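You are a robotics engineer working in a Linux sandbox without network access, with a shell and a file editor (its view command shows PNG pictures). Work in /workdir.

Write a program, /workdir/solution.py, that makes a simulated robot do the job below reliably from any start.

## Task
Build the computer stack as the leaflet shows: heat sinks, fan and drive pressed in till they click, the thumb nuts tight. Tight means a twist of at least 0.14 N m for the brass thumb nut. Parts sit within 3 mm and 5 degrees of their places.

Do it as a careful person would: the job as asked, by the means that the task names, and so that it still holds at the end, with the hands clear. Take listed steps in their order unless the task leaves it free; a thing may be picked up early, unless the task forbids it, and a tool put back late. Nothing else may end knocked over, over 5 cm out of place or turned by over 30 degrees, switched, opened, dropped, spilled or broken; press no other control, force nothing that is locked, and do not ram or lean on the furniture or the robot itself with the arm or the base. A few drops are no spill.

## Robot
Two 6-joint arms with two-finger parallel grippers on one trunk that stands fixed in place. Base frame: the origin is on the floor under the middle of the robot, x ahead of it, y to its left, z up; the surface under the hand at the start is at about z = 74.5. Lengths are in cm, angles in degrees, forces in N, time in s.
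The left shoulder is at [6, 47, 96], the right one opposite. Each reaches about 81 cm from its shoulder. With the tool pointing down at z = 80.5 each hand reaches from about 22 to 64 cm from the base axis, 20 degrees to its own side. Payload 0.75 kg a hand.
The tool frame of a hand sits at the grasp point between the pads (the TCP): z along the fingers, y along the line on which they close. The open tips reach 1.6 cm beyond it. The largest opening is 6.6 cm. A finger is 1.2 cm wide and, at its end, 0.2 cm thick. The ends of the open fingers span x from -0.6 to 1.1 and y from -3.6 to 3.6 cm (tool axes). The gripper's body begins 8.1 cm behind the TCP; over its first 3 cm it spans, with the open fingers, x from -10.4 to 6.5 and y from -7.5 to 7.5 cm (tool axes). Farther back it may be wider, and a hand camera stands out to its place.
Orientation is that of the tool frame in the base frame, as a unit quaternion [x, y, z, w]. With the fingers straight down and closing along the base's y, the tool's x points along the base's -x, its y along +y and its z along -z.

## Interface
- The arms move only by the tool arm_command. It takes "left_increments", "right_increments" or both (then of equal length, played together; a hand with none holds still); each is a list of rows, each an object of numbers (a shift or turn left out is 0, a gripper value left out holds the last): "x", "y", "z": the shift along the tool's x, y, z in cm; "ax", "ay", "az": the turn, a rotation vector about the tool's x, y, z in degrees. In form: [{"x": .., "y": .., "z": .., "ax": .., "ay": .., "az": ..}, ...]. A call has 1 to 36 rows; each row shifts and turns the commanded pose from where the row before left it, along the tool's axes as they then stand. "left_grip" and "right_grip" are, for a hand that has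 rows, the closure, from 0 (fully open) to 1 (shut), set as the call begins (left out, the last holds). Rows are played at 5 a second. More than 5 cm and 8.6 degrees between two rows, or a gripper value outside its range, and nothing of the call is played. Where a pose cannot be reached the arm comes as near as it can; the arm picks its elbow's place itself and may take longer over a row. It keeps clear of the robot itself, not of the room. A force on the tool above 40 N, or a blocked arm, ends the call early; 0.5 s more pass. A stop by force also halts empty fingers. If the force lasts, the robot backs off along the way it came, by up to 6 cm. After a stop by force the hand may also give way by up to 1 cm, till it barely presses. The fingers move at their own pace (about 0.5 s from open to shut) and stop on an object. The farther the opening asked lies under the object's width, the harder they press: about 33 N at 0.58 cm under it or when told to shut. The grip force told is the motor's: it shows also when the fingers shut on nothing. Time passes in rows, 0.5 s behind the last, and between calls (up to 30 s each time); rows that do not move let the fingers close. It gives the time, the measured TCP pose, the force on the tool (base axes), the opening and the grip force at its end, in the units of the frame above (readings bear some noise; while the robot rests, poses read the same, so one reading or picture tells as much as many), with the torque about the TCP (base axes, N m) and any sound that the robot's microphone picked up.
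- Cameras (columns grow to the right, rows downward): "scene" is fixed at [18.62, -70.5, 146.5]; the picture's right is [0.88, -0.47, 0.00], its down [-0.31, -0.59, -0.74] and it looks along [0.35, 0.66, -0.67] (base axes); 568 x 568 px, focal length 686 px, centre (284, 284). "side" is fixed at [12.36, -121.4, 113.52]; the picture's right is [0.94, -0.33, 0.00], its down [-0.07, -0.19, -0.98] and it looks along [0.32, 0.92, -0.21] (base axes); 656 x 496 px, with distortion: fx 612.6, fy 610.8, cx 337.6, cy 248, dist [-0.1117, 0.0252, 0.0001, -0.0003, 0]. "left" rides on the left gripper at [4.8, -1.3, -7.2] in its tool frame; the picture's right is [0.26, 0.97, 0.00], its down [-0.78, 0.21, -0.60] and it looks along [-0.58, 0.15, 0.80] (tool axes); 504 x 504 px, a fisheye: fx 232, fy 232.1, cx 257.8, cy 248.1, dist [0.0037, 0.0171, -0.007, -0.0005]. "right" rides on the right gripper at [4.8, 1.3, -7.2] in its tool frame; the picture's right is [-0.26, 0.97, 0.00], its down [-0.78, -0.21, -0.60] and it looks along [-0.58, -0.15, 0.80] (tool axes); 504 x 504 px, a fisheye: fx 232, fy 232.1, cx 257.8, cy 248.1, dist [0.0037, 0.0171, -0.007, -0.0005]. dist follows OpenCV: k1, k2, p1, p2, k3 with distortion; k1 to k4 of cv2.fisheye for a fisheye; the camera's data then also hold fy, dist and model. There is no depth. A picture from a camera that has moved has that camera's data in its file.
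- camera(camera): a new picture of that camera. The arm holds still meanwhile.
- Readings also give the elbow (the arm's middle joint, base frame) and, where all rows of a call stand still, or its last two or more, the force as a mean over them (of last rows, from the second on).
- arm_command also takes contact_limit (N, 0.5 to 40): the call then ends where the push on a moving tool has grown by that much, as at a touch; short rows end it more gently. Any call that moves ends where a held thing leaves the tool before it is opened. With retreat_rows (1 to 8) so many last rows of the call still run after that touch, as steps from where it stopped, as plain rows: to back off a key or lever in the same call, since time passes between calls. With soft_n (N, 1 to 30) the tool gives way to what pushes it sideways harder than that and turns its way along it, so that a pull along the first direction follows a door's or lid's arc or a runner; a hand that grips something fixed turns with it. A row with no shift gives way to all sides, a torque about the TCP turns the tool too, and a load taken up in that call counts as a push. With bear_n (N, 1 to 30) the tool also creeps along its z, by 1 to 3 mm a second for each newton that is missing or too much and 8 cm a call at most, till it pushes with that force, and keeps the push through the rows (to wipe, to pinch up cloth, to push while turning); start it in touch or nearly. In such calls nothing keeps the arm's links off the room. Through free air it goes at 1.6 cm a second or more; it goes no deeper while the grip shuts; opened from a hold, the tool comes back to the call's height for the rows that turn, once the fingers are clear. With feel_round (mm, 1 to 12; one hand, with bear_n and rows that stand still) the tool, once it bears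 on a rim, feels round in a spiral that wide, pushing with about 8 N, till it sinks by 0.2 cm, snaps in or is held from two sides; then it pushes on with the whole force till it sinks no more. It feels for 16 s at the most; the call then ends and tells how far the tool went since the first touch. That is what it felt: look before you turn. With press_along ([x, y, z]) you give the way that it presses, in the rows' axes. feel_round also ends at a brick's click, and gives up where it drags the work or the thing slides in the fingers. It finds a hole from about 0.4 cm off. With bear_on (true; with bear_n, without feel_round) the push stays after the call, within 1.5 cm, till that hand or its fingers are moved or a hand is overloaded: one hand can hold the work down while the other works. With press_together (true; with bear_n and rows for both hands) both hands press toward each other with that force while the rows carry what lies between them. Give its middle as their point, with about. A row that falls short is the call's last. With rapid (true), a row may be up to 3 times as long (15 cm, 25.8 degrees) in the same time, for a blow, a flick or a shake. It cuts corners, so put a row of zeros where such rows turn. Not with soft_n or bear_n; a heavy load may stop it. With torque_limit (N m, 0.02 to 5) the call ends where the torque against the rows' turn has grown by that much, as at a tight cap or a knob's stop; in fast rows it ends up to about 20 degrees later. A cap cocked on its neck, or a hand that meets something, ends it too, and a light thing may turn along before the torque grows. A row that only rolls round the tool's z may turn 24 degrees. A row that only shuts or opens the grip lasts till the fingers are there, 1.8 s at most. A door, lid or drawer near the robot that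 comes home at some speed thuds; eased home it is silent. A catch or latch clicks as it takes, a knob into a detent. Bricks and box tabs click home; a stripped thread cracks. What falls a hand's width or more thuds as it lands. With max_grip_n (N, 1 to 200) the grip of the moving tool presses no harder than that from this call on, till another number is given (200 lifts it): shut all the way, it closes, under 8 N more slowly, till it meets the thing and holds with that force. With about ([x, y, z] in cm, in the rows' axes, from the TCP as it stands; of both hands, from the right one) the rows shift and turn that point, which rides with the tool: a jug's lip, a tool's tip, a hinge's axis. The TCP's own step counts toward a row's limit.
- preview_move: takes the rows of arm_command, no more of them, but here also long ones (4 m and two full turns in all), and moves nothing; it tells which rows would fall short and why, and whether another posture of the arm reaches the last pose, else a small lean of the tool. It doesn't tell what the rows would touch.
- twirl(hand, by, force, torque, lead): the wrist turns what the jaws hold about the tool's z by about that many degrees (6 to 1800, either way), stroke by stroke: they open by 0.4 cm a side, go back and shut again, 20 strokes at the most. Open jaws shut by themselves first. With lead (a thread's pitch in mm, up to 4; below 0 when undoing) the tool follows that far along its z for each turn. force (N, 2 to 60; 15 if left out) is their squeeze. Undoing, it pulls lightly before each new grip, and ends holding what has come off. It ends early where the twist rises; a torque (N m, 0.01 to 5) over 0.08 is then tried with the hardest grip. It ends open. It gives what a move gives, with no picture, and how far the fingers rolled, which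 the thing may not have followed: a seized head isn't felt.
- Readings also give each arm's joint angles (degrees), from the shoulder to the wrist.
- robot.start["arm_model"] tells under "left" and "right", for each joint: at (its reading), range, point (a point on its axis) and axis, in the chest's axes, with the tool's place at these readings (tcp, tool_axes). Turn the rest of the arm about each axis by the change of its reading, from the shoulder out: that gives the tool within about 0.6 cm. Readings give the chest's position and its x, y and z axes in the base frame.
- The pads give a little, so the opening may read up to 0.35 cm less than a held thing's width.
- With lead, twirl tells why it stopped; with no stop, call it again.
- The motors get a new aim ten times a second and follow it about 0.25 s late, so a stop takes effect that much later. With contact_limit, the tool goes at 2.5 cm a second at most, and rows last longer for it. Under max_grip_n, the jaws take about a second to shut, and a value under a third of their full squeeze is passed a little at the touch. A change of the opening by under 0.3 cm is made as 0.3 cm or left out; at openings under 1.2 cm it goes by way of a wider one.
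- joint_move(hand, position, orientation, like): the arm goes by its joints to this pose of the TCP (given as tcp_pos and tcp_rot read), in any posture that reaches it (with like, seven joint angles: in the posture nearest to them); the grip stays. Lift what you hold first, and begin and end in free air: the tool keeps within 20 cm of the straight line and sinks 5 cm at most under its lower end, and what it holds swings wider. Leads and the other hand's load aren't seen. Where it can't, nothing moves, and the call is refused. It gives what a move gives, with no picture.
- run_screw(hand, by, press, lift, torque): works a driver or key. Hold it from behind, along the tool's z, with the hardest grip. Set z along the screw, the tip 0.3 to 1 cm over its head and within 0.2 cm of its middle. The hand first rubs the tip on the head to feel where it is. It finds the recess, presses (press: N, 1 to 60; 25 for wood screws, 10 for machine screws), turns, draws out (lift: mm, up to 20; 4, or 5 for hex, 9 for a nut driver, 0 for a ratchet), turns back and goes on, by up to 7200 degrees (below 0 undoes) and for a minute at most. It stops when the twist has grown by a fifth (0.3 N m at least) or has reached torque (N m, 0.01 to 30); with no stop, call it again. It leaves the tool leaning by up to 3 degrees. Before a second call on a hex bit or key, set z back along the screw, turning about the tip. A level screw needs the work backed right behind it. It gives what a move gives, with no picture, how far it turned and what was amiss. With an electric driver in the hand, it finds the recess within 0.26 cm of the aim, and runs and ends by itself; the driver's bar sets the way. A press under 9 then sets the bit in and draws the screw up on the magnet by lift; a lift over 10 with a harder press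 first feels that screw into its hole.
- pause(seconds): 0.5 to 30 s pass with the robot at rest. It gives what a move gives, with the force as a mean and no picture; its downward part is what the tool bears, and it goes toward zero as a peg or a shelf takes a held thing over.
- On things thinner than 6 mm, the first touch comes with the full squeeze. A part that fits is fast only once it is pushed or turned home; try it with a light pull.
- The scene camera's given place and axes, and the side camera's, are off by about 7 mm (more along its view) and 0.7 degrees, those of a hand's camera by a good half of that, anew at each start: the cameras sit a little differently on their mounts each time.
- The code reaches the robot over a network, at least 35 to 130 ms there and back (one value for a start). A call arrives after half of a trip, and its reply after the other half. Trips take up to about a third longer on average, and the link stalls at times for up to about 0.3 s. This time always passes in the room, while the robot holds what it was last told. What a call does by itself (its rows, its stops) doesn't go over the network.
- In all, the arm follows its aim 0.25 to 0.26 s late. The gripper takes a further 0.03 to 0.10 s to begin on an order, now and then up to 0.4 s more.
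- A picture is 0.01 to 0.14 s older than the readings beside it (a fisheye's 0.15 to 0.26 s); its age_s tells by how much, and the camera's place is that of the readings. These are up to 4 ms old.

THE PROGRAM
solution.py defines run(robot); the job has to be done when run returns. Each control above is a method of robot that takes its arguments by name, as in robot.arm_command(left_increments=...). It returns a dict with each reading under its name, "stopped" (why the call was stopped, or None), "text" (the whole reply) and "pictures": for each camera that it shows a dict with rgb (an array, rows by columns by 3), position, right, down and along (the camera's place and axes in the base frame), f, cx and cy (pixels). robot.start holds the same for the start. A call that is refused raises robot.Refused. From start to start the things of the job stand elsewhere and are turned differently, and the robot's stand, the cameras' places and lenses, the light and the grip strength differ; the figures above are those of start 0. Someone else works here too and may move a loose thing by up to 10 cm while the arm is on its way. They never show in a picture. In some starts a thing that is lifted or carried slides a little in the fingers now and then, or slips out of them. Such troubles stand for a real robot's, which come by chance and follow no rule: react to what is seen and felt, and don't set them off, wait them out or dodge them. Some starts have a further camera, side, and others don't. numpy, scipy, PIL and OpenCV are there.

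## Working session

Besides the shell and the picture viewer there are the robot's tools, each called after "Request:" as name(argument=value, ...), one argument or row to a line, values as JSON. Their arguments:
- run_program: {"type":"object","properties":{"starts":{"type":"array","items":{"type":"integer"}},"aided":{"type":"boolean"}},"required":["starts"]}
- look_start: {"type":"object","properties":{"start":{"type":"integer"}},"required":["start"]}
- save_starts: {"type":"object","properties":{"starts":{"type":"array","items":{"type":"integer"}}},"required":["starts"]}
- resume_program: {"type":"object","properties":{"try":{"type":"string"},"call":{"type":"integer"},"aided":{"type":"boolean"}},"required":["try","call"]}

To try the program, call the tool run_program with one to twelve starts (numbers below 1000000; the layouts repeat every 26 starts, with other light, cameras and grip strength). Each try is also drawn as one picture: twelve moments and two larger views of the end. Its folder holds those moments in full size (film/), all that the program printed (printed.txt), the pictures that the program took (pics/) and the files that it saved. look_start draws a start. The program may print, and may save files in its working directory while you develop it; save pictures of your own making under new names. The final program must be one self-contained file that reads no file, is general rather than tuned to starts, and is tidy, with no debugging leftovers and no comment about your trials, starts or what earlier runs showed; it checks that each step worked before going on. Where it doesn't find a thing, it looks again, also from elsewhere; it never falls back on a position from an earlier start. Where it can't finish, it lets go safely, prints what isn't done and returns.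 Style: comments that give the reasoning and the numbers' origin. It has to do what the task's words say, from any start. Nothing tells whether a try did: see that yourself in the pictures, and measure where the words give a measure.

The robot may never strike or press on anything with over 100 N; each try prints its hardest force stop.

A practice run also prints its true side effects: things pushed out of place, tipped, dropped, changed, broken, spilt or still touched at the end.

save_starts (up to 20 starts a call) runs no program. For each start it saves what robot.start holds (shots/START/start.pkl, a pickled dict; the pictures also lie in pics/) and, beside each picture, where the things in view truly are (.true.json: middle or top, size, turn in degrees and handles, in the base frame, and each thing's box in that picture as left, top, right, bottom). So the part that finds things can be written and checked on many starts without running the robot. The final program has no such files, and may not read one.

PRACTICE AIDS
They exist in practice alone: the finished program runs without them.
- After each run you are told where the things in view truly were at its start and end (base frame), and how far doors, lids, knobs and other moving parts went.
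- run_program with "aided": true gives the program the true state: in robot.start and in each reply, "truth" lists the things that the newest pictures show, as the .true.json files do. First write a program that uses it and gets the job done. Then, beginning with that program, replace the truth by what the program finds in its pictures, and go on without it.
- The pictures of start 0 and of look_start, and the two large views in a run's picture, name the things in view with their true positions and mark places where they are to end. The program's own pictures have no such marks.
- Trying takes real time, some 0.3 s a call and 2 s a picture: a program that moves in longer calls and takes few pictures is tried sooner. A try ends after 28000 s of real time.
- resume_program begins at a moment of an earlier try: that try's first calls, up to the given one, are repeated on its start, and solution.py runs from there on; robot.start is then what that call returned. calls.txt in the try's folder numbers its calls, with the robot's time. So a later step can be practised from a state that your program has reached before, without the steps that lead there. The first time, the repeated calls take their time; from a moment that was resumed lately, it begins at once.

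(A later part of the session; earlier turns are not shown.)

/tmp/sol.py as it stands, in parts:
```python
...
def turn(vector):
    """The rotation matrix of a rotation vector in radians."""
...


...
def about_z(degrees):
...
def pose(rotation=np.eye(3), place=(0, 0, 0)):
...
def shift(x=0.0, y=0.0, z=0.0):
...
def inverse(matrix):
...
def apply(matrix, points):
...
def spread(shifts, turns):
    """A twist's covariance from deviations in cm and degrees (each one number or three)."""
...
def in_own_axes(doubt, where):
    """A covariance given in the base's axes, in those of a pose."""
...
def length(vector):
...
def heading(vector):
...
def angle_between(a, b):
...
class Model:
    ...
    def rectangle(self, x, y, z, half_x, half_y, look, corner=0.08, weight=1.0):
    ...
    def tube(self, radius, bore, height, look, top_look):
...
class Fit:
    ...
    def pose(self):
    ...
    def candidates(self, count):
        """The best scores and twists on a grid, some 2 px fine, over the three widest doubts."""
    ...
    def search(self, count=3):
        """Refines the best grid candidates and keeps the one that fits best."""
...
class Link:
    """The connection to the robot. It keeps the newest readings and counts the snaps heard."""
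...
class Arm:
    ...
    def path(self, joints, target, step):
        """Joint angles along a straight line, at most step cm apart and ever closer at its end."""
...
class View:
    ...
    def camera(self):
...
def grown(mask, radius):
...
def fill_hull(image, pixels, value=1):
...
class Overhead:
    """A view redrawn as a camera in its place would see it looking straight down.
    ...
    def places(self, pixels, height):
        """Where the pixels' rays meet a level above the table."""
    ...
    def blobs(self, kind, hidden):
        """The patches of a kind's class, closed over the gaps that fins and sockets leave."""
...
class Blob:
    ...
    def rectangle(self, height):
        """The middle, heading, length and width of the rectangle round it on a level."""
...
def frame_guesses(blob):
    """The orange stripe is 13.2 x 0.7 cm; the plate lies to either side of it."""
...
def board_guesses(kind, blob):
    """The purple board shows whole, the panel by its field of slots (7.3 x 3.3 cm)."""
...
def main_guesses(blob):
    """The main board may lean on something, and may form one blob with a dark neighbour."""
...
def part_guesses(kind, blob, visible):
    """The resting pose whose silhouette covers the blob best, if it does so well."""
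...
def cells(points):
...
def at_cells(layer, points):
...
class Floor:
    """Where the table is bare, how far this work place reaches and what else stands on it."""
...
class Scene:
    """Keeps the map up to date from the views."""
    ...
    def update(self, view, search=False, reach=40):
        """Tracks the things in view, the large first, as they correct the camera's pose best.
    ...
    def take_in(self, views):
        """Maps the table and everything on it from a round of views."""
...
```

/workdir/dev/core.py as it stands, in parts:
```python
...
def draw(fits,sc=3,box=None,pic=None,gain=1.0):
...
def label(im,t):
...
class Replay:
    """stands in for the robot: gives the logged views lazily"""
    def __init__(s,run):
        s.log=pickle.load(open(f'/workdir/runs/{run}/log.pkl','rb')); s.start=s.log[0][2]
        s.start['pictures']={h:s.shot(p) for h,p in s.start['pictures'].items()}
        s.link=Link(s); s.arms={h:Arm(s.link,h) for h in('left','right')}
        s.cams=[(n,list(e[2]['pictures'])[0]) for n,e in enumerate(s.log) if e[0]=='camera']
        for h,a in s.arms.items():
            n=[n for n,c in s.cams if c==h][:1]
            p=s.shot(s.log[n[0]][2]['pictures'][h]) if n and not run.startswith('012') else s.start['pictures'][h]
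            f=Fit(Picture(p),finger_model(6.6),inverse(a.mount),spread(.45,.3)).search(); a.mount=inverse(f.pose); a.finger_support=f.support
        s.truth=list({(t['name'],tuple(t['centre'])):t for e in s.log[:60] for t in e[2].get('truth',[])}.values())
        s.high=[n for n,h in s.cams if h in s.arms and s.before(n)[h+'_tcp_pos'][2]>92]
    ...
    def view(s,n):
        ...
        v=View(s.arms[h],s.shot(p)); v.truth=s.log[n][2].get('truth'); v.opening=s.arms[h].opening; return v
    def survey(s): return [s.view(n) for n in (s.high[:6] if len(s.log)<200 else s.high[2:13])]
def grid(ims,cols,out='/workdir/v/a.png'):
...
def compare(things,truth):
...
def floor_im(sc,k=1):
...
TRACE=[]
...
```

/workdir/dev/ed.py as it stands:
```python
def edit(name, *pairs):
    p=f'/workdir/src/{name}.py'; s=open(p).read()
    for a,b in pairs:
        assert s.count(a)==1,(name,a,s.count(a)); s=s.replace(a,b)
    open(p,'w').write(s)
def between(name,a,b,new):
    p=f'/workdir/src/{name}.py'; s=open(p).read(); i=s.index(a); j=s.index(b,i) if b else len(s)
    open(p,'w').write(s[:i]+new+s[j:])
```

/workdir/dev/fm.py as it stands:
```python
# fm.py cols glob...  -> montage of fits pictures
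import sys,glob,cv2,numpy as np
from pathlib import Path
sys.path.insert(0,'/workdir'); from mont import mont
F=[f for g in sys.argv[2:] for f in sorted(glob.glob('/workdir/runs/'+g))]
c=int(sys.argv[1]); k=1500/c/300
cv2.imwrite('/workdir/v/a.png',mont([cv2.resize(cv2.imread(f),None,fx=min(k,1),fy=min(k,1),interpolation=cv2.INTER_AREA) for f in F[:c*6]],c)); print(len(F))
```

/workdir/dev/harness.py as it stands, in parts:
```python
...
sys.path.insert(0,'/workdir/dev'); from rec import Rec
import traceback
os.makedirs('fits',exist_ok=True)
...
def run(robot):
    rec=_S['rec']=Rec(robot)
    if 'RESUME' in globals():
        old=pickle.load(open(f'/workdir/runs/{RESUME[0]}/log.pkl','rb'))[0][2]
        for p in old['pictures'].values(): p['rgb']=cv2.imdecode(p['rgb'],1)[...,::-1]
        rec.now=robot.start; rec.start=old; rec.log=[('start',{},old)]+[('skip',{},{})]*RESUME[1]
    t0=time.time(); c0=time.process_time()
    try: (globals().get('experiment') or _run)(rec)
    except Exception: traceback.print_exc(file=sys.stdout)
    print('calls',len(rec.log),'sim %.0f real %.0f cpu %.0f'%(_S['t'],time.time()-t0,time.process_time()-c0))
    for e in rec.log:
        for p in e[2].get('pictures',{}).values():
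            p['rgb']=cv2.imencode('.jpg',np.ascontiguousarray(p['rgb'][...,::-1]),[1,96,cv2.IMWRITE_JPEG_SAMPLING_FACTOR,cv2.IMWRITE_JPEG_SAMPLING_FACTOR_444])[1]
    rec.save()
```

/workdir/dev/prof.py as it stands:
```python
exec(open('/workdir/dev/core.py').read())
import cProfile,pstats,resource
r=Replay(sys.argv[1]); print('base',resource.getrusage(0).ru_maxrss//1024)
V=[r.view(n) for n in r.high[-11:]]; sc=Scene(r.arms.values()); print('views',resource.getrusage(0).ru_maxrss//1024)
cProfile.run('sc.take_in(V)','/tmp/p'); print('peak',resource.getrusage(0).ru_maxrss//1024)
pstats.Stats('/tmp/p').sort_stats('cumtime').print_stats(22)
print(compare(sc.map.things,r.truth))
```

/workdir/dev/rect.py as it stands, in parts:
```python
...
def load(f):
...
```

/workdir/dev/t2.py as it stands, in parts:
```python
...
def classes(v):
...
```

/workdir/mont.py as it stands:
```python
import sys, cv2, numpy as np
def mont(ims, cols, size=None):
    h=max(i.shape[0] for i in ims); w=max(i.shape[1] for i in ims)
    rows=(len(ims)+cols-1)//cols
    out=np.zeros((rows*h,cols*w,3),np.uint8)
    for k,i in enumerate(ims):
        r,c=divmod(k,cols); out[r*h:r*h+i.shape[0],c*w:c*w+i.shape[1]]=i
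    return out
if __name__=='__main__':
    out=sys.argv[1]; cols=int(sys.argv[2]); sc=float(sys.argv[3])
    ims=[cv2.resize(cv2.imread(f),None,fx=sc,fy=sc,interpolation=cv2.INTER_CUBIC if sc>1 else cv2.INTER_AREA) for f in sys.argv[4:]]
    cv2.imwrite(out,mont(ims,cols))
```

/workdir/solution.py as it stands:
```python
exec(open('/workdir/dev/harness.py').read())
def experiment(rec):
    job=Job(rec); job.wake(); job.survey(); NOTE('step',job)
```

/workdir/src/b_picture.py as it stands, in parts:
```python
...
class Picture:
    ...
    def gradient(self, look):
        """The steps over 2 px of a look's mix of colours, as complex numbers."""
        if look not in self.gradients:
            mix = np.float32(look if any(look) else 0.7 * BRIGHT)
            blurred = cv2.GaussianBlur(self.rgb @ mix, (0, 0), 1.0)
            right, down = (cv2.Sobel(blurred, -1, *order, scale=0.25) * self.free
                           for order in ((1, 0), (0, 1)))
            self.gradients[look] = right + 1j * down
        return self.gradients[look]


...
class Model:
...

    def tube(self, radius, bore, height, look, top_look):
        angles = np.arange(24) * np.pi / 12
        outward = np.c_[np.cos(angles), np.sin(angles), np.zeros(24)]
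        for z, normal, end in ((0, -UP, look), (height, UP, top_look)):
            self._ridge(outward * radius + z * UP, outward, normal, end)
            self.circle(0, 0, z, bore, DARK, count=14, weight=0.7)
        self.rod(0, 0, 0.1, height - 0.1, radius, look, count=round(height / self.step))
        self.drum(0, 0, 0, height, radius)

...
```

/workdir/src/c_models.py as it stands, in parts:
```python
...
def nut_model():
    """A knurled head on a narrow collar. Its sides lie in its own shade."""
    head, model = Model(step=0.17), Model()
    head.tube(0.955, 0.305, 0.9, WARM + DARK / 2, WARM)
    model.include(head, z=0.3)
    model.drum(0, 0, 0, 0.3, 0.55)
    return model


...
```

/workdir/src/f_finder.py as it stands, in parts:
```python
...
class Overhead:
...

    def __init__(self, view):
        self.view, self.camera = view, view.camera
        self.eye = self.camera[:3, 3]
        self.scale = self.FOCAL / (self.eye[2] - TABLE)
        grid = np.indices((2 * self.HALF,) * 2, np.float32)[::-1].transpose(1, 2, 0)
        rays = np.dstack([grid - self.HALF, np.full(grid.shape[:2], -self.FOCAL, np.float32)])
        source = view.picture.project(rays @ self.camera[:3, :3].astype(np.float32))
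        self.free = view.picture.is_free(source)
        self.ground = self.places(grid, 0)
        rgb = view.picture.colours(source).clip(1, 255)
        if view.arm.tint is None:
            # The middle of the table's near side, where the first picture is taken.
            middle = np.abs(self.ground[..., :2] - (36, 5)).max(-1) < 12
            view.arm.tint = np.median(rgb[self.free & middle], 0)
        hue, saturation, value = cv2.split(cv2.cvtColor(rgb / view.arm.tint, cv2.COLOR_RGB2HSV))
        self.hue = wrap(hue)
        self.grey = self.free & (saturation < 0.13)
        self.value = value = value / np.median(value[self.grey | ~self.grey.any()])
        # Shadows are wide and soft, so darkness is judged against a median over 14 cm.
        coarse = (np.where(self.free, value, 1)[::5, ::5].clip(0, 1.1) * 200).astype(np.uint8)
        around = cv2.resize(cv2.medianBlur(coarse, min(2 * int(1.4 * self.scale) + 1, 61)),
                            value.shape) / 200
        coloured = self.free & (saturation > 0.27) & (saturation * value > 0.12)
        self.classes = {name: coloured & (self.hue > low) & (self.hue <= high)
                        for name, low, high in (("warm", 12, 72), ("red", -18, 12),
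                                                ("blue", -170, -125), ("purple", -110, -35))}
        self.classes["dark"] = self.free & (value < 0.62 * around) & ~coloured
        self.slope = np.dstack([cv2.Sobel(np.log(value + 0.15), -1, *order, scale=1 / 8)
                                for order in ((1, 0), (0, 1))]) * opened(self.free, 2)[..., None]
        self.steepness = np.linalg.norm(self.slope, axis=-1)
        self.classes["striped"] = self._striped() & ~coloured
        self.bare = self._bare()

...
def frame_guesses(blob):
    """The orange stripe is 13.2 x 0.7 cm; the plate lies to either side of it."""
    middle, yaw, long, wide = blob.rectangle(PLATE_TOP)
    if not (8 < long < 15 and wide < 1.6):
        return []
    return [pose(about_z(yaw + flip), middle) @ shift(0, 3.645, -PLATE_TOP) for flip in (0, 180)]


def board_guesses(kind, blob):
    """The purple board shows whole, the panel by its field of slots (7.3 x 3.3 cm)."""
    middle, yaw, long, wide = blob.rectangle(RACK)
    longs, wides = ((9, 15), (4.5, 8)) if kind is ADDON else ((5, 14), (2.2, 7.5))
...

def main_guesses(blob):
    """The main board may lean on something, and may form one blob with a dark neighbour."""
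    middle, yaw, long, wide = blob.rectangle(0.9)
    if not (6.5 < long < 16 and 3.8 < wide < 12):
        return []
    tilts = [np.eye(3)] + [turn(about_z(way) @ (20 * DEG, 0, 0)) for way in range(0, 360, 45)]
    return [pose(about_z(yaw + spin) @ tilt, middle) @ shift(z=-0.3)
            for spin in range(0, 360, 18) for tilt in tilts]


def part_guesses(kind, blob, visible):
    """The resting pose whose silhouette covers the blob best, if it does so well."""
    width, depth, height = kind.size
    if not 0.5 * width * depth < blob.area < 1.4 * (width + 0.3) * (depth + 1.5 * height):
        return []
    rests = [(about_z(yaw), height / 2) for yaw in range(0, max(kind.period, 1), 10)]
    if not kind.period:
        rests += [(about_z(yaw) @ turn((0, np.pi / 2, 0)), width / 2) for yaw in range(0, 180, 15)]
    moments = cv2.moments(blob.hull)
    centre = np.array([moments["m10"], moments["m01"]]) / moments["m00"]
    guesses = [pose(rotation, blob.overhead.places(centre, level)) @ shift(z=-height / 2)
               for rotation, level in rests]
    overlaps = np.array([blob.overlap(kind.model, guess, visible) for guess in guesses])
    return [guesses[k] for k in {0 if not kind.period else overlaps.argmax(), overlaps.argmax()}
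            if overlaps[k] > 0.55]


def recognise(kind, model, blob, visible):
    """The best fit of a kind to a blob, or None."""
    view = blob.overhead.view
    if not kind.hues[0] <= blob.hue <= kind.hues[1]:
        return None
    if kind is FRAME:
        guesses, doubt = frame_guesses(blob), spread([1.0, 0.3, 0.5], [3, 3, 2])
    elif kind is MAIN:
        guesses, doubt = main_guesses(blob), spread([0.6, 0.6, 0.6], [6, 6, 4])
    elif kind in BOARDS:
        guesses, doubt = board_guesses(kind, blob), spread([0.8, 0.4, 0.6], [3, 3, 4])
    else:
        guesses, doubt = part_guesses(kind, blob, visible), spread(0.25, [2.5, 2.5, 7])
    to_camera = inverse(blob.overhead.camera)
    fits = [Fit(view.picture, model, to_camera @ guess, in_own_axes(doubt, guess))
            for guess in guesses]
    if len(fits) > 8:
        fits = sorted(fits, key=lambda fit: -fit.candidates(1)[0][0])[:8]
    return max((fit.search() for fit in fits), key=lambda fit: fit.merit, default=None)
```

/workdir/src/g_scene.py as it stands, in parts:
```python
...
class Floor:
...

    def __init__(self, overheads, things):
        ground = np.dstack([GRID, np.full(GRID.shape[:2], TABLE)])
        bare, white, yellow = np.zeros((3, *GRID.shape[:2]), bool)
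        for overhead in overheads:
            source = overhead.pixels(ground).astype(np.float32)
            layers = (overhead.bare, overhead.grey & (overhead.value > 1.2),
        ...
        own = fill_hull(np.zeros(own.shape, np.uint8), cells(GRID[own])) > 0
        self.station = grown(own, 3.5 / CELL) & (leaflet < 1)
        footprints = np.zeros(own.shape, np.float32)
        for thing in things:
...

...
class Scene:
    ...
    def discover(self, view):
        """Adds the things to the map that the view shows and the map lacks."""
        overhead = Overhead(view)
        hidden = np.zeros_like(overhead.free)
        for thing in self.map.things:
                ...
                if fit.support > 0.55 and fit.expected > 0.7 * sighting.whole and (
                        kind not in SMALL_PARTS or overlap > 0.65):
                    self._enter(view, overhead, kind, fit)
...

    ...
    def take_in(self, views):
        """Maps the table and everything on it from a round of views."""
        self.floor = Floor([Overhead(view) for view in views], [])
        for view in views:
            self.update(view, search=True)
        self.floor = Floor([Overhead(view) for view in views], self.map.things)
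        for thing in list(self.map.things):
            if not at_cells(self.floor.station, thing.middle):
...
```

View /workdir/v/a.png

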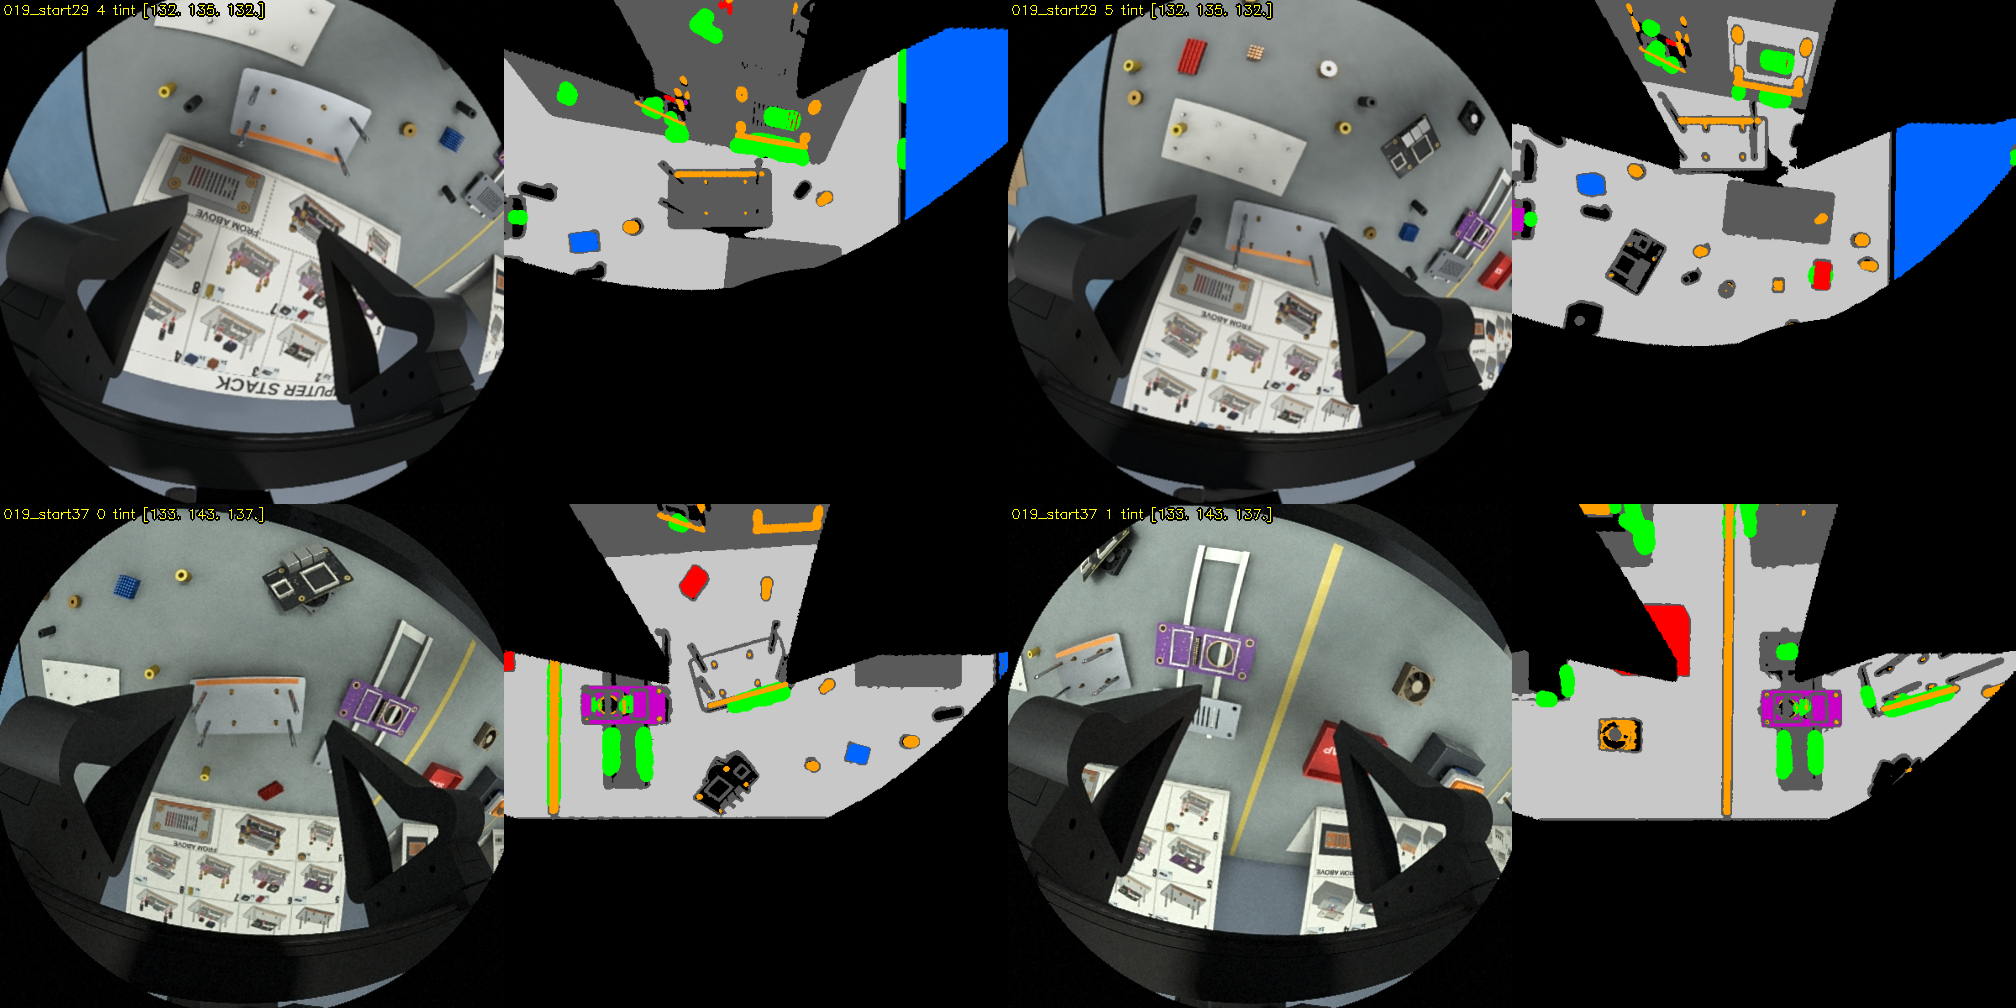

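```bash
cd /workdir; python3 dev/fm.py 7 'runs/018*/fits/*load_thumb*' 'runs/018*/fits/*check_nut*'; python3 - <<'E'
import json,glob
for s in range(26):
    for f in glob.glob(f'/workdir/shots/{s}/pics/*scene*.true.json')[:1]:
        T=json.load(open(f)); T=T if isinstance(T,list) else T.get('things',T)
        for t in T:
            if t['name']=='main board' and (t['tilt']>2 or t['centre'][2]>75.6): print(s,t['centre'],t['yaw'],t['tilt'],end=' | ')
E
grep -c . runs/013_start21/notes.txt; grep -h "trouble" runs/013_start*/notes.txt | cut -c1-100; grep -h calls runs/013_start*/printed.txt
```

```text
4 [39.9, 19.0, 76.5] 66.0 24 | 6 [33.6, 24.4, 76.2] -135.0 9 | 7 [44.3, 34.1, 76.5] -101.0 16 | 8 [39.3, 7.9, 76.2] -86.0 17 | 11 [25.0, 12.1, 76.7] -43.0 31 | 14 [28.2, 28.1, 76.8] 0.0 33 | 17 [33.3, 21.3, 76.6] 158.0 0 | 18 [54.8, 18.6, 76.0] 93.0 13 | 19 [47.8, 30.4, 76.4] -2.0 17 | 20 [30.8, 26.0, 76.6] 7.0 0 | 22 [39.0, 43.2, 76.2] 97.0 11 | 23 [38.0, 35.0, 76.6] -91.0 0 | 25 [36.1, 23.7, 76.3] -59.0 11 | 1112
688 t1206 trouble the thumb nut isn't where it was
707 t1244 trouble the thumb nut isn't where it was
726 t1283 trouble the thumb nut isn't where it was
137 t228 trouble not threaded
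161 t257 trouble not threaded
217 t342 trouble the long spacer isn't where it was
395 t631 trouble the drive can't be reached
395 t631 trouble the drive can't be reached
395 t631 trouble the drive can't be reached
175 t310 trouble not threaded
575 t942 trouble not threaded
599 t973 trouble not threaded
646 t1033 trouble the top panel slipped out of the fingers
697 t1126 trouble the thumb nut isn't where it was
708 t1140 trouble the thumb nut slipped out of the fingers
758 t1297 trouble the thumb nut isn't where it was
758 t1297 trouble the thumb nut can't be reached
758 t1297 trouble the thumb nut can't be reached
calls 728 sim 1290 real 940 cpu 174
calls 397 sim 638 real 501 cpu 104
calls 760 sim 1303 real 1064 cpu 163Traceback (most recent call last):
  File "/workdir/dev/fm.py", line 7, in <module>
    cv2.imwrite('/workdir/v/a.png',mont([cv2.resize(cv2.imread(f),None,fx=min(k,1),fy=min(k,1),interpolation=cv2.INTER_AREA) for f in F[:c*6]],c)); print(len(F))
                                   ~~~~^^^^^^^^^^^^^^^^^^^^^^^^^^^^^^^^^^^^^^^^^^^^^^^^^^^^^^^^^^^^^^^^^^^^^^^^^^^^^^^^^^^^^^^^^^^^^^^^^^^^^^^^^^
  File "/workdir/mont.py", line 3, in mont
    h=max(i.shape[0] for i in ims); w=max(i.shape[1] for i in ims)
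ValueError: max() iterable argument is empty
```

View /workdir/v/a.png

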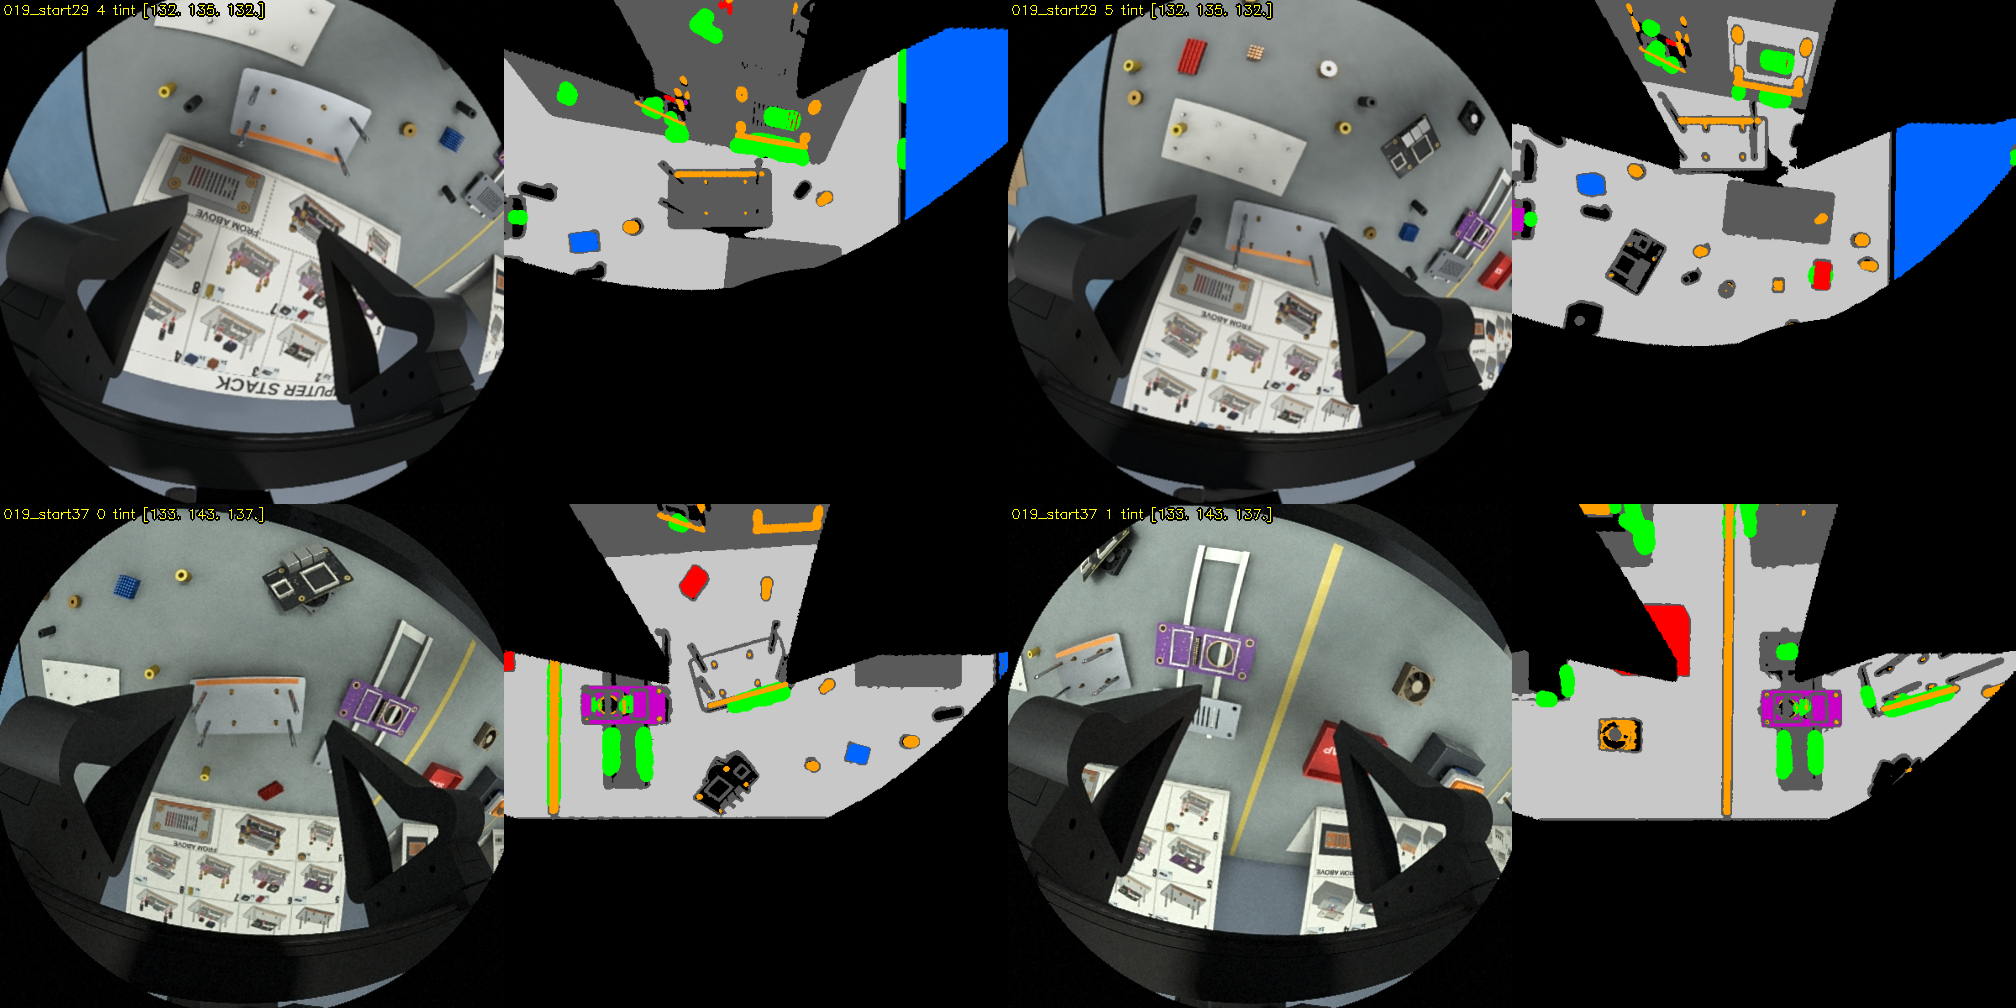

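```bash
cd /workdir; cat dev/fm.py; ls runs | tail -n 16 | tr '\n' ' '; python3 dev/fm.py 6 '018*/fits/*load_thumb*' '018*/fits/*check_nut*'
```

```text
# fm.py cols glob...  -> montage of fits pictures
import sys,glob,cv2,numpy as np
from pathlib import Path
sys.path.insert(0,'/workdir'); from mont import mont
F=[f for g in sys.argv[2:] for f in sorted(glob.glob('/workdir/runs/'+g))]
c=int(sys.argv[1]); k=1500/c/300
cv2.imwrite('/workdir/v/a.png',mont([cv2.resize(cv2.imread(f),None,fx=min(k,1),fy=min(k,1),interpolation=cv2.INTER_AREA) for f in F[:c*6]],c)); print(len(F))
015_start21 016_start21 017_start21 018_start21 019_start26 019_start27 019_start28 019_start29 019_start30 019_start31 019_start32 019_start33 019_start34 019_start35 019_start36 019_start37 16
```

View /workdir/v/a.png

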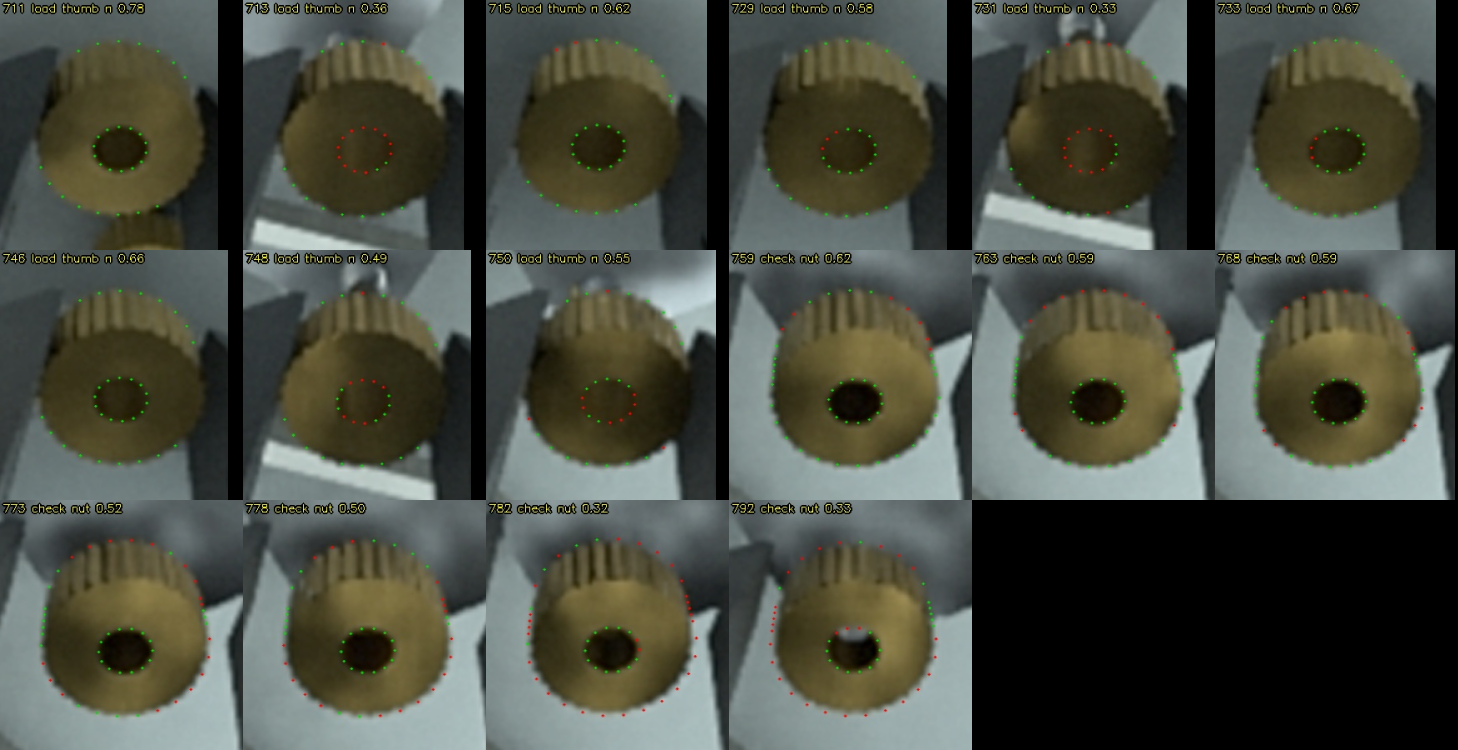

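```bash
cd /workdir; cat > /tmp/e.py <<'E'
exec(open('/workdir/dev/ed.py').read())
edit('b_picture',
("            self.gradients[look] = right + 1j * down\n","            self.gradients[look] = (right + 1j * down).astype(np.complex64)\n"),
("    def tube(self, radius, bore, height, look, top_look):","    def tube(self, radius, bore, height, look, top_look, bore_weight=0.7):"),
("count=14, weight=0.7)","count=14, weight=bore_weight)"))
edit('c_models',
('''    """A knurled head on a narrow collar. Its sides lie in its own shade."""''',
 '''    """A knurled head on a narrow collar. Its bore isn't dark when held over bright things."""'''),
("head.tube(0.955, 0.305, 0.9, WARM + DARK / 2, WARM)","head.tube(0.955, 0.305, 0.9, WARM + DARK / 2, WARM, bore_weight=0.4)"))
edit('f_finder',
("        self.ground = self.places(grid, 0)\n","        ground = self.places(grid, 0)\n"),
("np.abs(self.ground[..., :2] - (36, 5))","np.abs(ground[..., :2] - (36, 5))"),
("        self.value = value = value / np.median(value[self.grey | ~self.grey.any()])\n",
 "        # The white leaflet, which stands beyond x = 56, mustn't set the measure of brightness.\n"
 "        table = self.grey & (ground[..., 0] < 56)\n"
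 "        self.value = value = value / np.median(value[table | ~table.any()])\n"),
('''    middle, yaw, long, wide = blob.rectangle(PLATE_TOP)
    if not (8 < long < 15 and wide < 1.6):
        return []
    return [pose(about_z(yaw + flip), middle) @ shift(0, 3.645, -PLATE_TOP) for flip in (0, 180)]
''','''    middle, yaw, long, wide = blob.rectangle(PLATE_TOP)
    if not (8 < long < 16 and wide < 3):
        return []
    # Brass studs may widen the blob, but most of its pixels are the stripe's.
    along = pose(about_z(yaw), middle)
    across = apply(inverse(along), blob.overhead.places(blob.pixels, PLATE_TOP))[:, 1]
    return [along @ pose(about_z(flip), (0, np.median(across), 0)) @ shift(0, 3.645, -PLATE_TOP)
            for flip in (0, 180)]
'''))
between('f_finder','def main_guesses','def part_guesses','''def main_guesses(blob, tilt):
    """The main board may lean on something, and may form one blob with a dark neighbour."""
    level = max(0.6, 3.3 * np.sin(tilt * DEG))
    middle, yaw, long, wide = blob.rectangle(level + 0.3)
    if not (6.5 < long < 16 and 3.8 < wide < 12):
        return []
    return [pose(about_z(yaw + spin) @ turn(about_z(way) @ (tilt * DEG, 0, 0)), middle - 0.3 * UP)
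            for spin in range(0, 360, 18) for way in range(0, 360, 45 if tilt else 360)]


''')
between('f_finder','def recognise',None,'''def best_fit(overhead, model, guesses, doubt):
    """The best fit from among some guesses, or None."""
    to_camera = inverse(overhead.camera)
    fits = [Fit(overhead.view.picture, model, to_camera @ guess, in_own_axes(doubt, guess))
            for guess in guesses]
    if len(fits) > 6:
        fits = sorted(fits, key=lambda fit: -fit.candidates(1)[0][0])[:6]
    return max((fit.search() for fit in fits), key=lambda fit: fit.merit, default=None)


def recognise(kind, model, blob, visible):
    """The best fit of a kind to a blob, or None."""
    if not kind.hues[0] <= blob.hue <= kind.hues[1]:
        return None
    if kind is FRAME:
        rounds, doubt = [frame_guesses(blob)], spread([1.0, 0.3, 0.5], [3, 3, 2])
    elif kind is MAIN:
        rounds, doubt = [main_guesses(blob, tilt) for tilt in (0, 15, 30)], spread(0.6, [6, 6, 4])
    elif kind in BOARDS:
        rounds, doubt = [board_guesses(kind, blob)], spread([0.8, 0.4, 0.6], [3, 3, 4])
    else:
        rounds, doubt = [part_guesses(kind, blob, visible)], spread(0.25, [2.5, 2.5, 7])
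    fit = None
    for guesses in rounds:
        fit = best_fit(blob.overhead, model, guesses, doubt)
        if fit is None or fit.support > 0.55:
            break
    return fit
''')
edit('g_scene',
("        self.floor = Floor([Overhead(view) for view in views], [])\n        for view in views:\n            self.update(view, search=True)\n        self.floor = Floor([Overhead(view) for view in views], self.map.things)\n",
 "        self.floor = Floor(views, [])\n        for view in views:\n            self.update(view, search=True)\n            view.picture.gradients.clear()\n        # The things have shown how the arms err, so the floor now comes out truer.\n        self.floor = Floor(views, self.map.things)\n"),
("    def __init__(self, overheads, things):","    def __init__(self, views, things):"),
("        for overhead in overheads:\n","        for overhead in map(Overhead, views):\n"))
E
python3 /tmp/e.py
cat > dev/rec.py <<'E'
# recording proxy for development runs
import pickle,cv2,numpy as np
def packed(r):
    r=dict(r); r['pictures']={k:dict(p,rgb=p['rgb'] if p['rgb'].ndim<3 else cv2.imencode('.jpg',np.ascontiguousarray(p['rgb'][...,::-1]),[1,96,cv2.IMWRITE_JPEG_SAMPLING_FACTOR,cv2.IMWRITE_JPEG_SAMPLING_FACTOR_444])[1]) for k,p in r.get('pictures',{}).items()}
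    return r
class Rec:
    def __init__(s,robot):
        s._r=robot; s.start=robot.start; s.Refused=robot.Refused; s.log=[('start',{},robot.start)]
    def __getattr__(s,name):
        f=getattr(s._r,name)
        def g(**kw):
            r=f(**kw); s.log.append((name,kw,packed(r))); return r
        return g
    def save(s,name='log.pkl'): pickle.dump([(s.log[0][0],{},packed(s.log[0][2]))]+s.log[1:],open(name,'wb'))
E
python3 - <<'E'
p='/workdir/dev/harness.py'; s=open(p).read()
i=s.index("    for e in rec.log:\n"); s=s[:i]+"    rec.save()\n"
s=s.replace("'sim %.0f real %.0f cpu %.0f'%(_S['t'],time.time()-t0,time.process_time()-c0))","'sim %.0f real %.0f cpu %.0f mem %d'%(_S['t'],time.time()-t0,time.process_time()-c0,resource.getrusage(0).ru_maxrss//1024))").replace("import traceback","import traceback,resource")
open(p,'w').write(s)
p='/workdir/dev/core.py'; s=open(p).read()
s=s.replace("s.high[:6] if len(s.log)<200 else s.high[2:13]","s.high[:6] if s.old else s.high[2:13]").replace("        s.link=Link(s);","        s.old=run.startswith('012'); s.link=Link(s);")
open(p,'w').write(s)
E
python3 dev/prof.py 019_start37 | grep -E 'base|views|peak|nuts|seconds'; grep "new long" runs/019_start37/notes.txt | head -n 20
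```

```text
base 134
views 190
peak 258
         2578208 function calls (2568812 primitive calls) in 33.685 seconds
nuts 4 maxerr [0.36 0.22 0.2 ] MISSING main board [25.0, 12.1, 76.7] tilt 31; MISSING fan [26.8, 13.7, 75.1] tilt 0; EXTRA long spacer [42.8 24.7 75.8]
32 t49 new long spacer sup 0.77 exp 70 sur 0 0.92 100.68 [ 37.27 -24.2   75.15]
32 t49 new long spacer sup 0.81 exp 51 sur 1 0.93 129.34 [55.6  -2.19 74.6 ]
32 t49 new long spacer sup 0.75 exp 70 sur 1 0.86 -7.52 [ 62.88 -10.1   74.39]
32 t49 new long spacer sup 0.84 exp 70 sur 1 0.89 66.96 [58.58 -4.64 74.33]
32 t49 new long spacer sup 0.55 exp 64 sur 1 0.64 52.81 [40.92 30.11 75.12]
32 t49 new long spacer sup 0.84 exp 70 sur 1 0.93 -23.63 [ 36.74 -23.65  74.33]
32 t49 new long spacer sup 0.29 exp 46 sur 4 0.00 135.73 [47.11 21.15 75.27]
32 t49 new long spacer sup 0.57 exp 70 sur 1 0.67 35.98 [41.37 25.08 75.11]
```

```bash
cd /workdir; cat > /tmp/m.py <<'E'
exec(open('/workdir/dev/core.py').read())
ims=[]
for run,k in (('019_start37',0),('019_start37',5),('019_start30',0),('019_start33',1),('019_start32',0)):
    r=Replay(run); V=r.survey(); Overhead(V[0]); v=V[k]; o=Overhead(v); t=[t for t in r.truth if t['name']=='main board'][0]
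    bs=o.blobs(MAIN,~o.free); b=min(bs,key=lambda b:length(o.places(b.hull.mean(0),1)-t['centre'])); print(run,k,t['centre'],t['yaw'],t['tilt'],b.rectangle(1.5))
    for tilt in (0,15,30):
        g=main_guesses(b,tilt)
        if not g: continue
        t0=time.time(); f=best_fit(o,MAIN.model,g,spread(0.6,[6,6,4])); w=o.camera@f.pose
        print('  ',tilt,'sup %.2f exp %.0f sur %.0f'%(f.support,f.expected,f.surprise),w[:3,3],'yaw %.0f tilt %.0f'%(heading(w[:3,0]),angle_between(w[:3,2],UP)),'%.1fs'%(time.time()-t0)); ims.append(label(draw([f],300),f'{run} {tilt}'))
grid(ims,6)
E
python3 /tmp/m.py
```

```text
019_start37 0 [25.0, 12.1, 76.7] -43.0 31 (array([20.53, 21.78, 76.  ]), 105.06849765777588, 45.037418365478516, 13.424615859985352)
019_start37 5 [25.0, 12.1, 76.7] -43.0 31 (array([27.73, 12.99, 76.  ]), 105.25514221191406, 9.005745887756348, 5.037695407867432)
   0 sup 0.28 exp 176 sur 12 [26.42 12.76 76.47] yaw 128 tilt 7 0.9s
   15 sup 0.29 exp 197 sur 7 [26.94 11.75 75.48] yaw 49 tilt 18 3.5s
   30 sup 0.32 exp 177 sur 9 [27.23 11.46 76.68] yaw -151 tilt 34 3.9s
019_start30 0 [39.9, 19.0, 76.5] 66.0 24 (array([39.36, 18.93, 76.  ]), 65.82090759277344, 9.837313652038574, 7.481569766998291)
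   0 sup 0.68 exp 280 sur 18 [40.56 18.35 75.6 ] yaw 63 tilt 21 1.1s
   15 sup 0.68 exp 280 sur 7 [40.54 18.33 75.66] yaw 63 tilt 22 3.9s
   30 sup 0.68 exp 280 sur 8 [40.49 18.3  75.76] yaw 63 tilt 22 4.4s
019_start33 1 [44.3, 34.1, 76.5] -101.0 16 (array([42.54, 31.51, 76.  ]), 172.87503814697266, 4.024511337280273, 1.8759663105010986)
019_start32 0 [33.6, 24.4, 76.2] -135.0 9 (array([32.05, 22.99, 76.  ]), 22.249013900756836, 3.3768513202667236, 2.2785563468933105)
```

View /workdir/v/a.png

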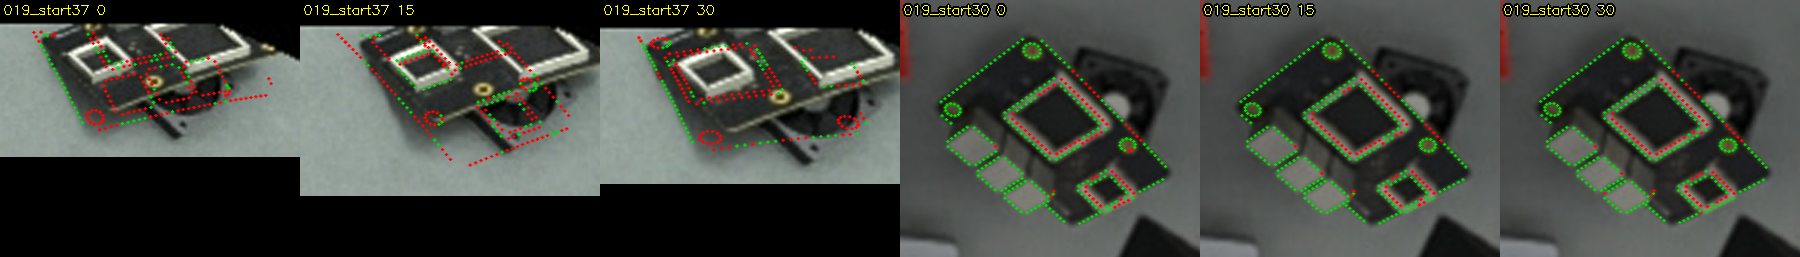

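```bash
cd /workdir; cat > /tmp/e.py <<'E'
exec(open('/workdir/dev/ed.py').read())
edit('f_finder',
("    def __init__(self, view):\n        self.view, self.camera","    def __init__(self, view, floor=None):\n        self.view, self.camera"),
('''        self.classes["dark"] = self.free & (value < 0.62 * around) & ~coloured
''','''        self.classes["dark"] = self.free & (value < 0.62 * around) & ~coloured
        if floor:
            # It is also dark beyond the table's edge.
            self.classes["dark"] &= at_cells(floor.top, ground)
'''))
edit('g_scene',
("        self.station = grown(own, 3.5 / CELL) & (leaflet < 1)\n",
 "        self.top = fill_hull(np.zeros(own.shape, np.uint8), cells(GRID[pieces > 0])) > 0\n"
 "        self.top &= ~grown(~self.top, 0.5 / CELL)\n"
 "        self.station = grown(own, 3.5 / CELL) & (leaflet < 1)\n"),
("        overhead = Overhead(view)\n        hidden","        overhead = Overhead(view, self.floor)\n        hidden"),
("overlap > 0.65):","overlap > max(0.65, 1.35 - fit.support)):"))
E
python3 /tmp/e.py
cat > dev/t4.py <<'E'
exec(open('/workdir/dev/core.py').read())
from multiprocessing import Pool
def one(run):
    r=Replay(run); V=r.survey()
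    t0=time.time(); sc=Scene(r.arms.values()); TRACE.clear(); sc.take_in(V)
    os.makedirs('/tmp/maps',exist_ok=True)
    pickle.dump(dict(arms=[{k:getattr(a,k) for k in('offsets','mount','tint')} for a in sc.map.arms],things=[(t.kind.name,t.pose,t.on_table,t.misses,t.setbacks) for t in sc.map.things],cov=sc.map.covariance,floor=sc.floor.__dict__),open(f'/tmp/maps/{run}.pkl','wb'))
    new=[(round(a[2].support+a[3],2),a[1][:7]) for a in TRACE if a[0]=='new' and a[1] not in('frame','main board','add-on board','top panel') and a[2].support>.55 and a[3]>.6]
    print(run,'%.0fs'%(time.time()-t0),compare(sc.map.things,r.truth),sorted(new)[:3],flush=True); return label(floor_im(sc),run)
with Pool(2) as p: grid(p.map(one,[os.path.basename(a) for a in sys.argv[1:] if os.path.exists(a+'/log.pkl')],1),5)
E
python3 dev/t4.py runs/019_* runs/013_*
```

```text
019_start27 17s nuts 4 maxerr [0.8  0.23 0.13]  [(np.float64(1.29), 'long sp'), (np.float64(1.46), 'long sp'), (np.float64(1.49), 'small h')]
019_start26 17s nuts 4 maxerr [0.66 0.35 0.57] OFF add-on board yaw 0 tilt 2/0 dz 0.48; OFF top panel yaw 0 tilt 1/0 dz 0.57 [(np.float64(1.35), 'long sp'), (np.float64(1.41), 'long sp'), (np.float64(1.42), 'small h')]
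019_start29 18s nuts 3 maxerr [0.56 0.46 0.47] OFF short spacer yaw 0 tilt 1/0 dz -0.47 [(np.float64(1.43), 'thumb n'), (np.float64(1.51), 'thumb n'), (np.float64(1.53), 'large h')]
019_start30 19s nuts 4 maxerr [0.56 0.18 0.17] MISSING fan [37.6, 21.0, 75.1] tilt 0 [(np.float64(1.44), 'short s'), (np.float64(1.44), 'small h'), (np.float64(1.52), 'long sp')]
019_start31 18s nuts 4 maxerr [0.34 0.18 0.31] OFF top panel yaw 0 tilt 0/0 dz 0.31 [(np.float64(1.5), 'short s'), (np.float64(1.54), 'long sp'), (np.float64(1.55), 'long sp')]
019_start32 18s nuts 3 maxerr [0.82 0.83 0.19] OFF small heat sink yaw -9 tilt 0/0 dz -0.01 [(np.float64(1.4), 'long sp'), (np.float64(1.43), 'short s'), (np.float64(1.45), 'thumb n')]
019_start35 15s nuts 4 maxerr [0.27 0.54 0.05]  [(np.float64(1.22), 'long sp'), (np.float64(1.61), 'long sp'), (np.float64(1.61), 'thumb n')]
019_start33 16s nuts 4 maxerr [0.48 0.22 0.12]  [(np.float64(1.53), 'thumb n'), (np.float64(1.6), 'short s'), (np.float64(1.61), 'long sp')]
019_start37 17s nuts 4 maxerr [0.35 0.21 0.2 ] MISSING fan [26.8, 13.7, 75.1] tilt 0 [(np.float64(1.42), 'thumb n'), (np.float64(1.53), 'small h'), (np.float64(1.55), 'drive')]
019_start36 18s nuts 4 maxerr [0.97 0.78 0.45] OFF add-on board yaw 0 tilt 1/0 dz 0.36; OFF top panel yaw 0 tilt 1/0 dz 0.45 [(np.float64(1.28), 'thumb n'), (np.float64(1.31), 'long sp'), (np.float64(1.38), 'small h')]
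013_start17 19s nuts 4 maxerr [0.48 0.3  2.44] MISSING frame [42.0, 9.8, 78.2] tilt 0; OFF main board yaw 0 tilt 0/0 dz -2.44; MISSING main board [38.7, 20.3, 84.1] tilt 0; MISSING main board [38.7, 20.4, 84.1] tilt 0; MISSING main board [42.2, 9.9, 84.2] tilt 0; MISSING main board [42.0, 9.9, 78.6] tilt 1; MISSING main board [42.1, 9.8, 78.2] tilt 0; MISSING main board [42.0, 9.8, 78.2] tilt 0; MISSING main board [41.9, 9.9, 77.8] tilt 0 [(np.float64(1.37), 'long sp'), (np.float64(1.43), 'thumb n'), (np.float64(1.46), 'short s')]
013_start2 21s nuts 4 maxerr [0.63 0.41 2.39] OFF main board yaw -0 tilt 1/0 dz 0.31; OFF top panel yaw -0 tilt 1/0 dz 0.26; MISSING frame [51.6, 22.4, 78.2] tilt 0; OFF main board yaw -0 tilt 1/0 dz 0.31; OFF main board yaw -0 tilt 1/0 dz -2.39; MISSING main board [40.8, 23.8, 84.0] tilt 0; MISSING main board [51.6, 22.3, 84.1] tilt 0; MISSING main board [51.7, 22.4, 78.8] tilt 0; MISSING main board [51.6, 22.4, 78.1] tilt 1; MISSING main board [51.7, 22.4, 78.1] tilt 0; MISSING main board [51.6, 22.4, 77.9] tilt 1 [(np.float64(1.23), 'thumb n'), (np.float64(1.32), 'long sp'), (np.float64(1.41), 'short s')]
013_start21 17s nuts 4 maxerr [0.79 0.37 2.73] OFF small heat sink yaw 5 tilt 0/0 dz 0.00; MISSING frame [47.4, 16.8, 78.2] tilt 0; OFF main board yaw 0 tilt 1/0 dz -2.73; MISSING main board [36.6, 19.2, 84.1] tilt 0; MISSING main board [47.4, 16.8, 84.2] tilt 0; MISSING main board [47.3, 16.8, 78.7] tilt 0; MISSING main board [47.4, 16.8, 78.4] tilt 0; MISSING main board [47.4, 16.8, 78.1] tilt 0; MISSING main board [47.4, 16.8, 77.6] tilt 0 [(np.float64(1.42), 'thumb n'), (np.float64(1.45), 'thumb n'), (np.float64(1.5), 'thumb n')]
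```

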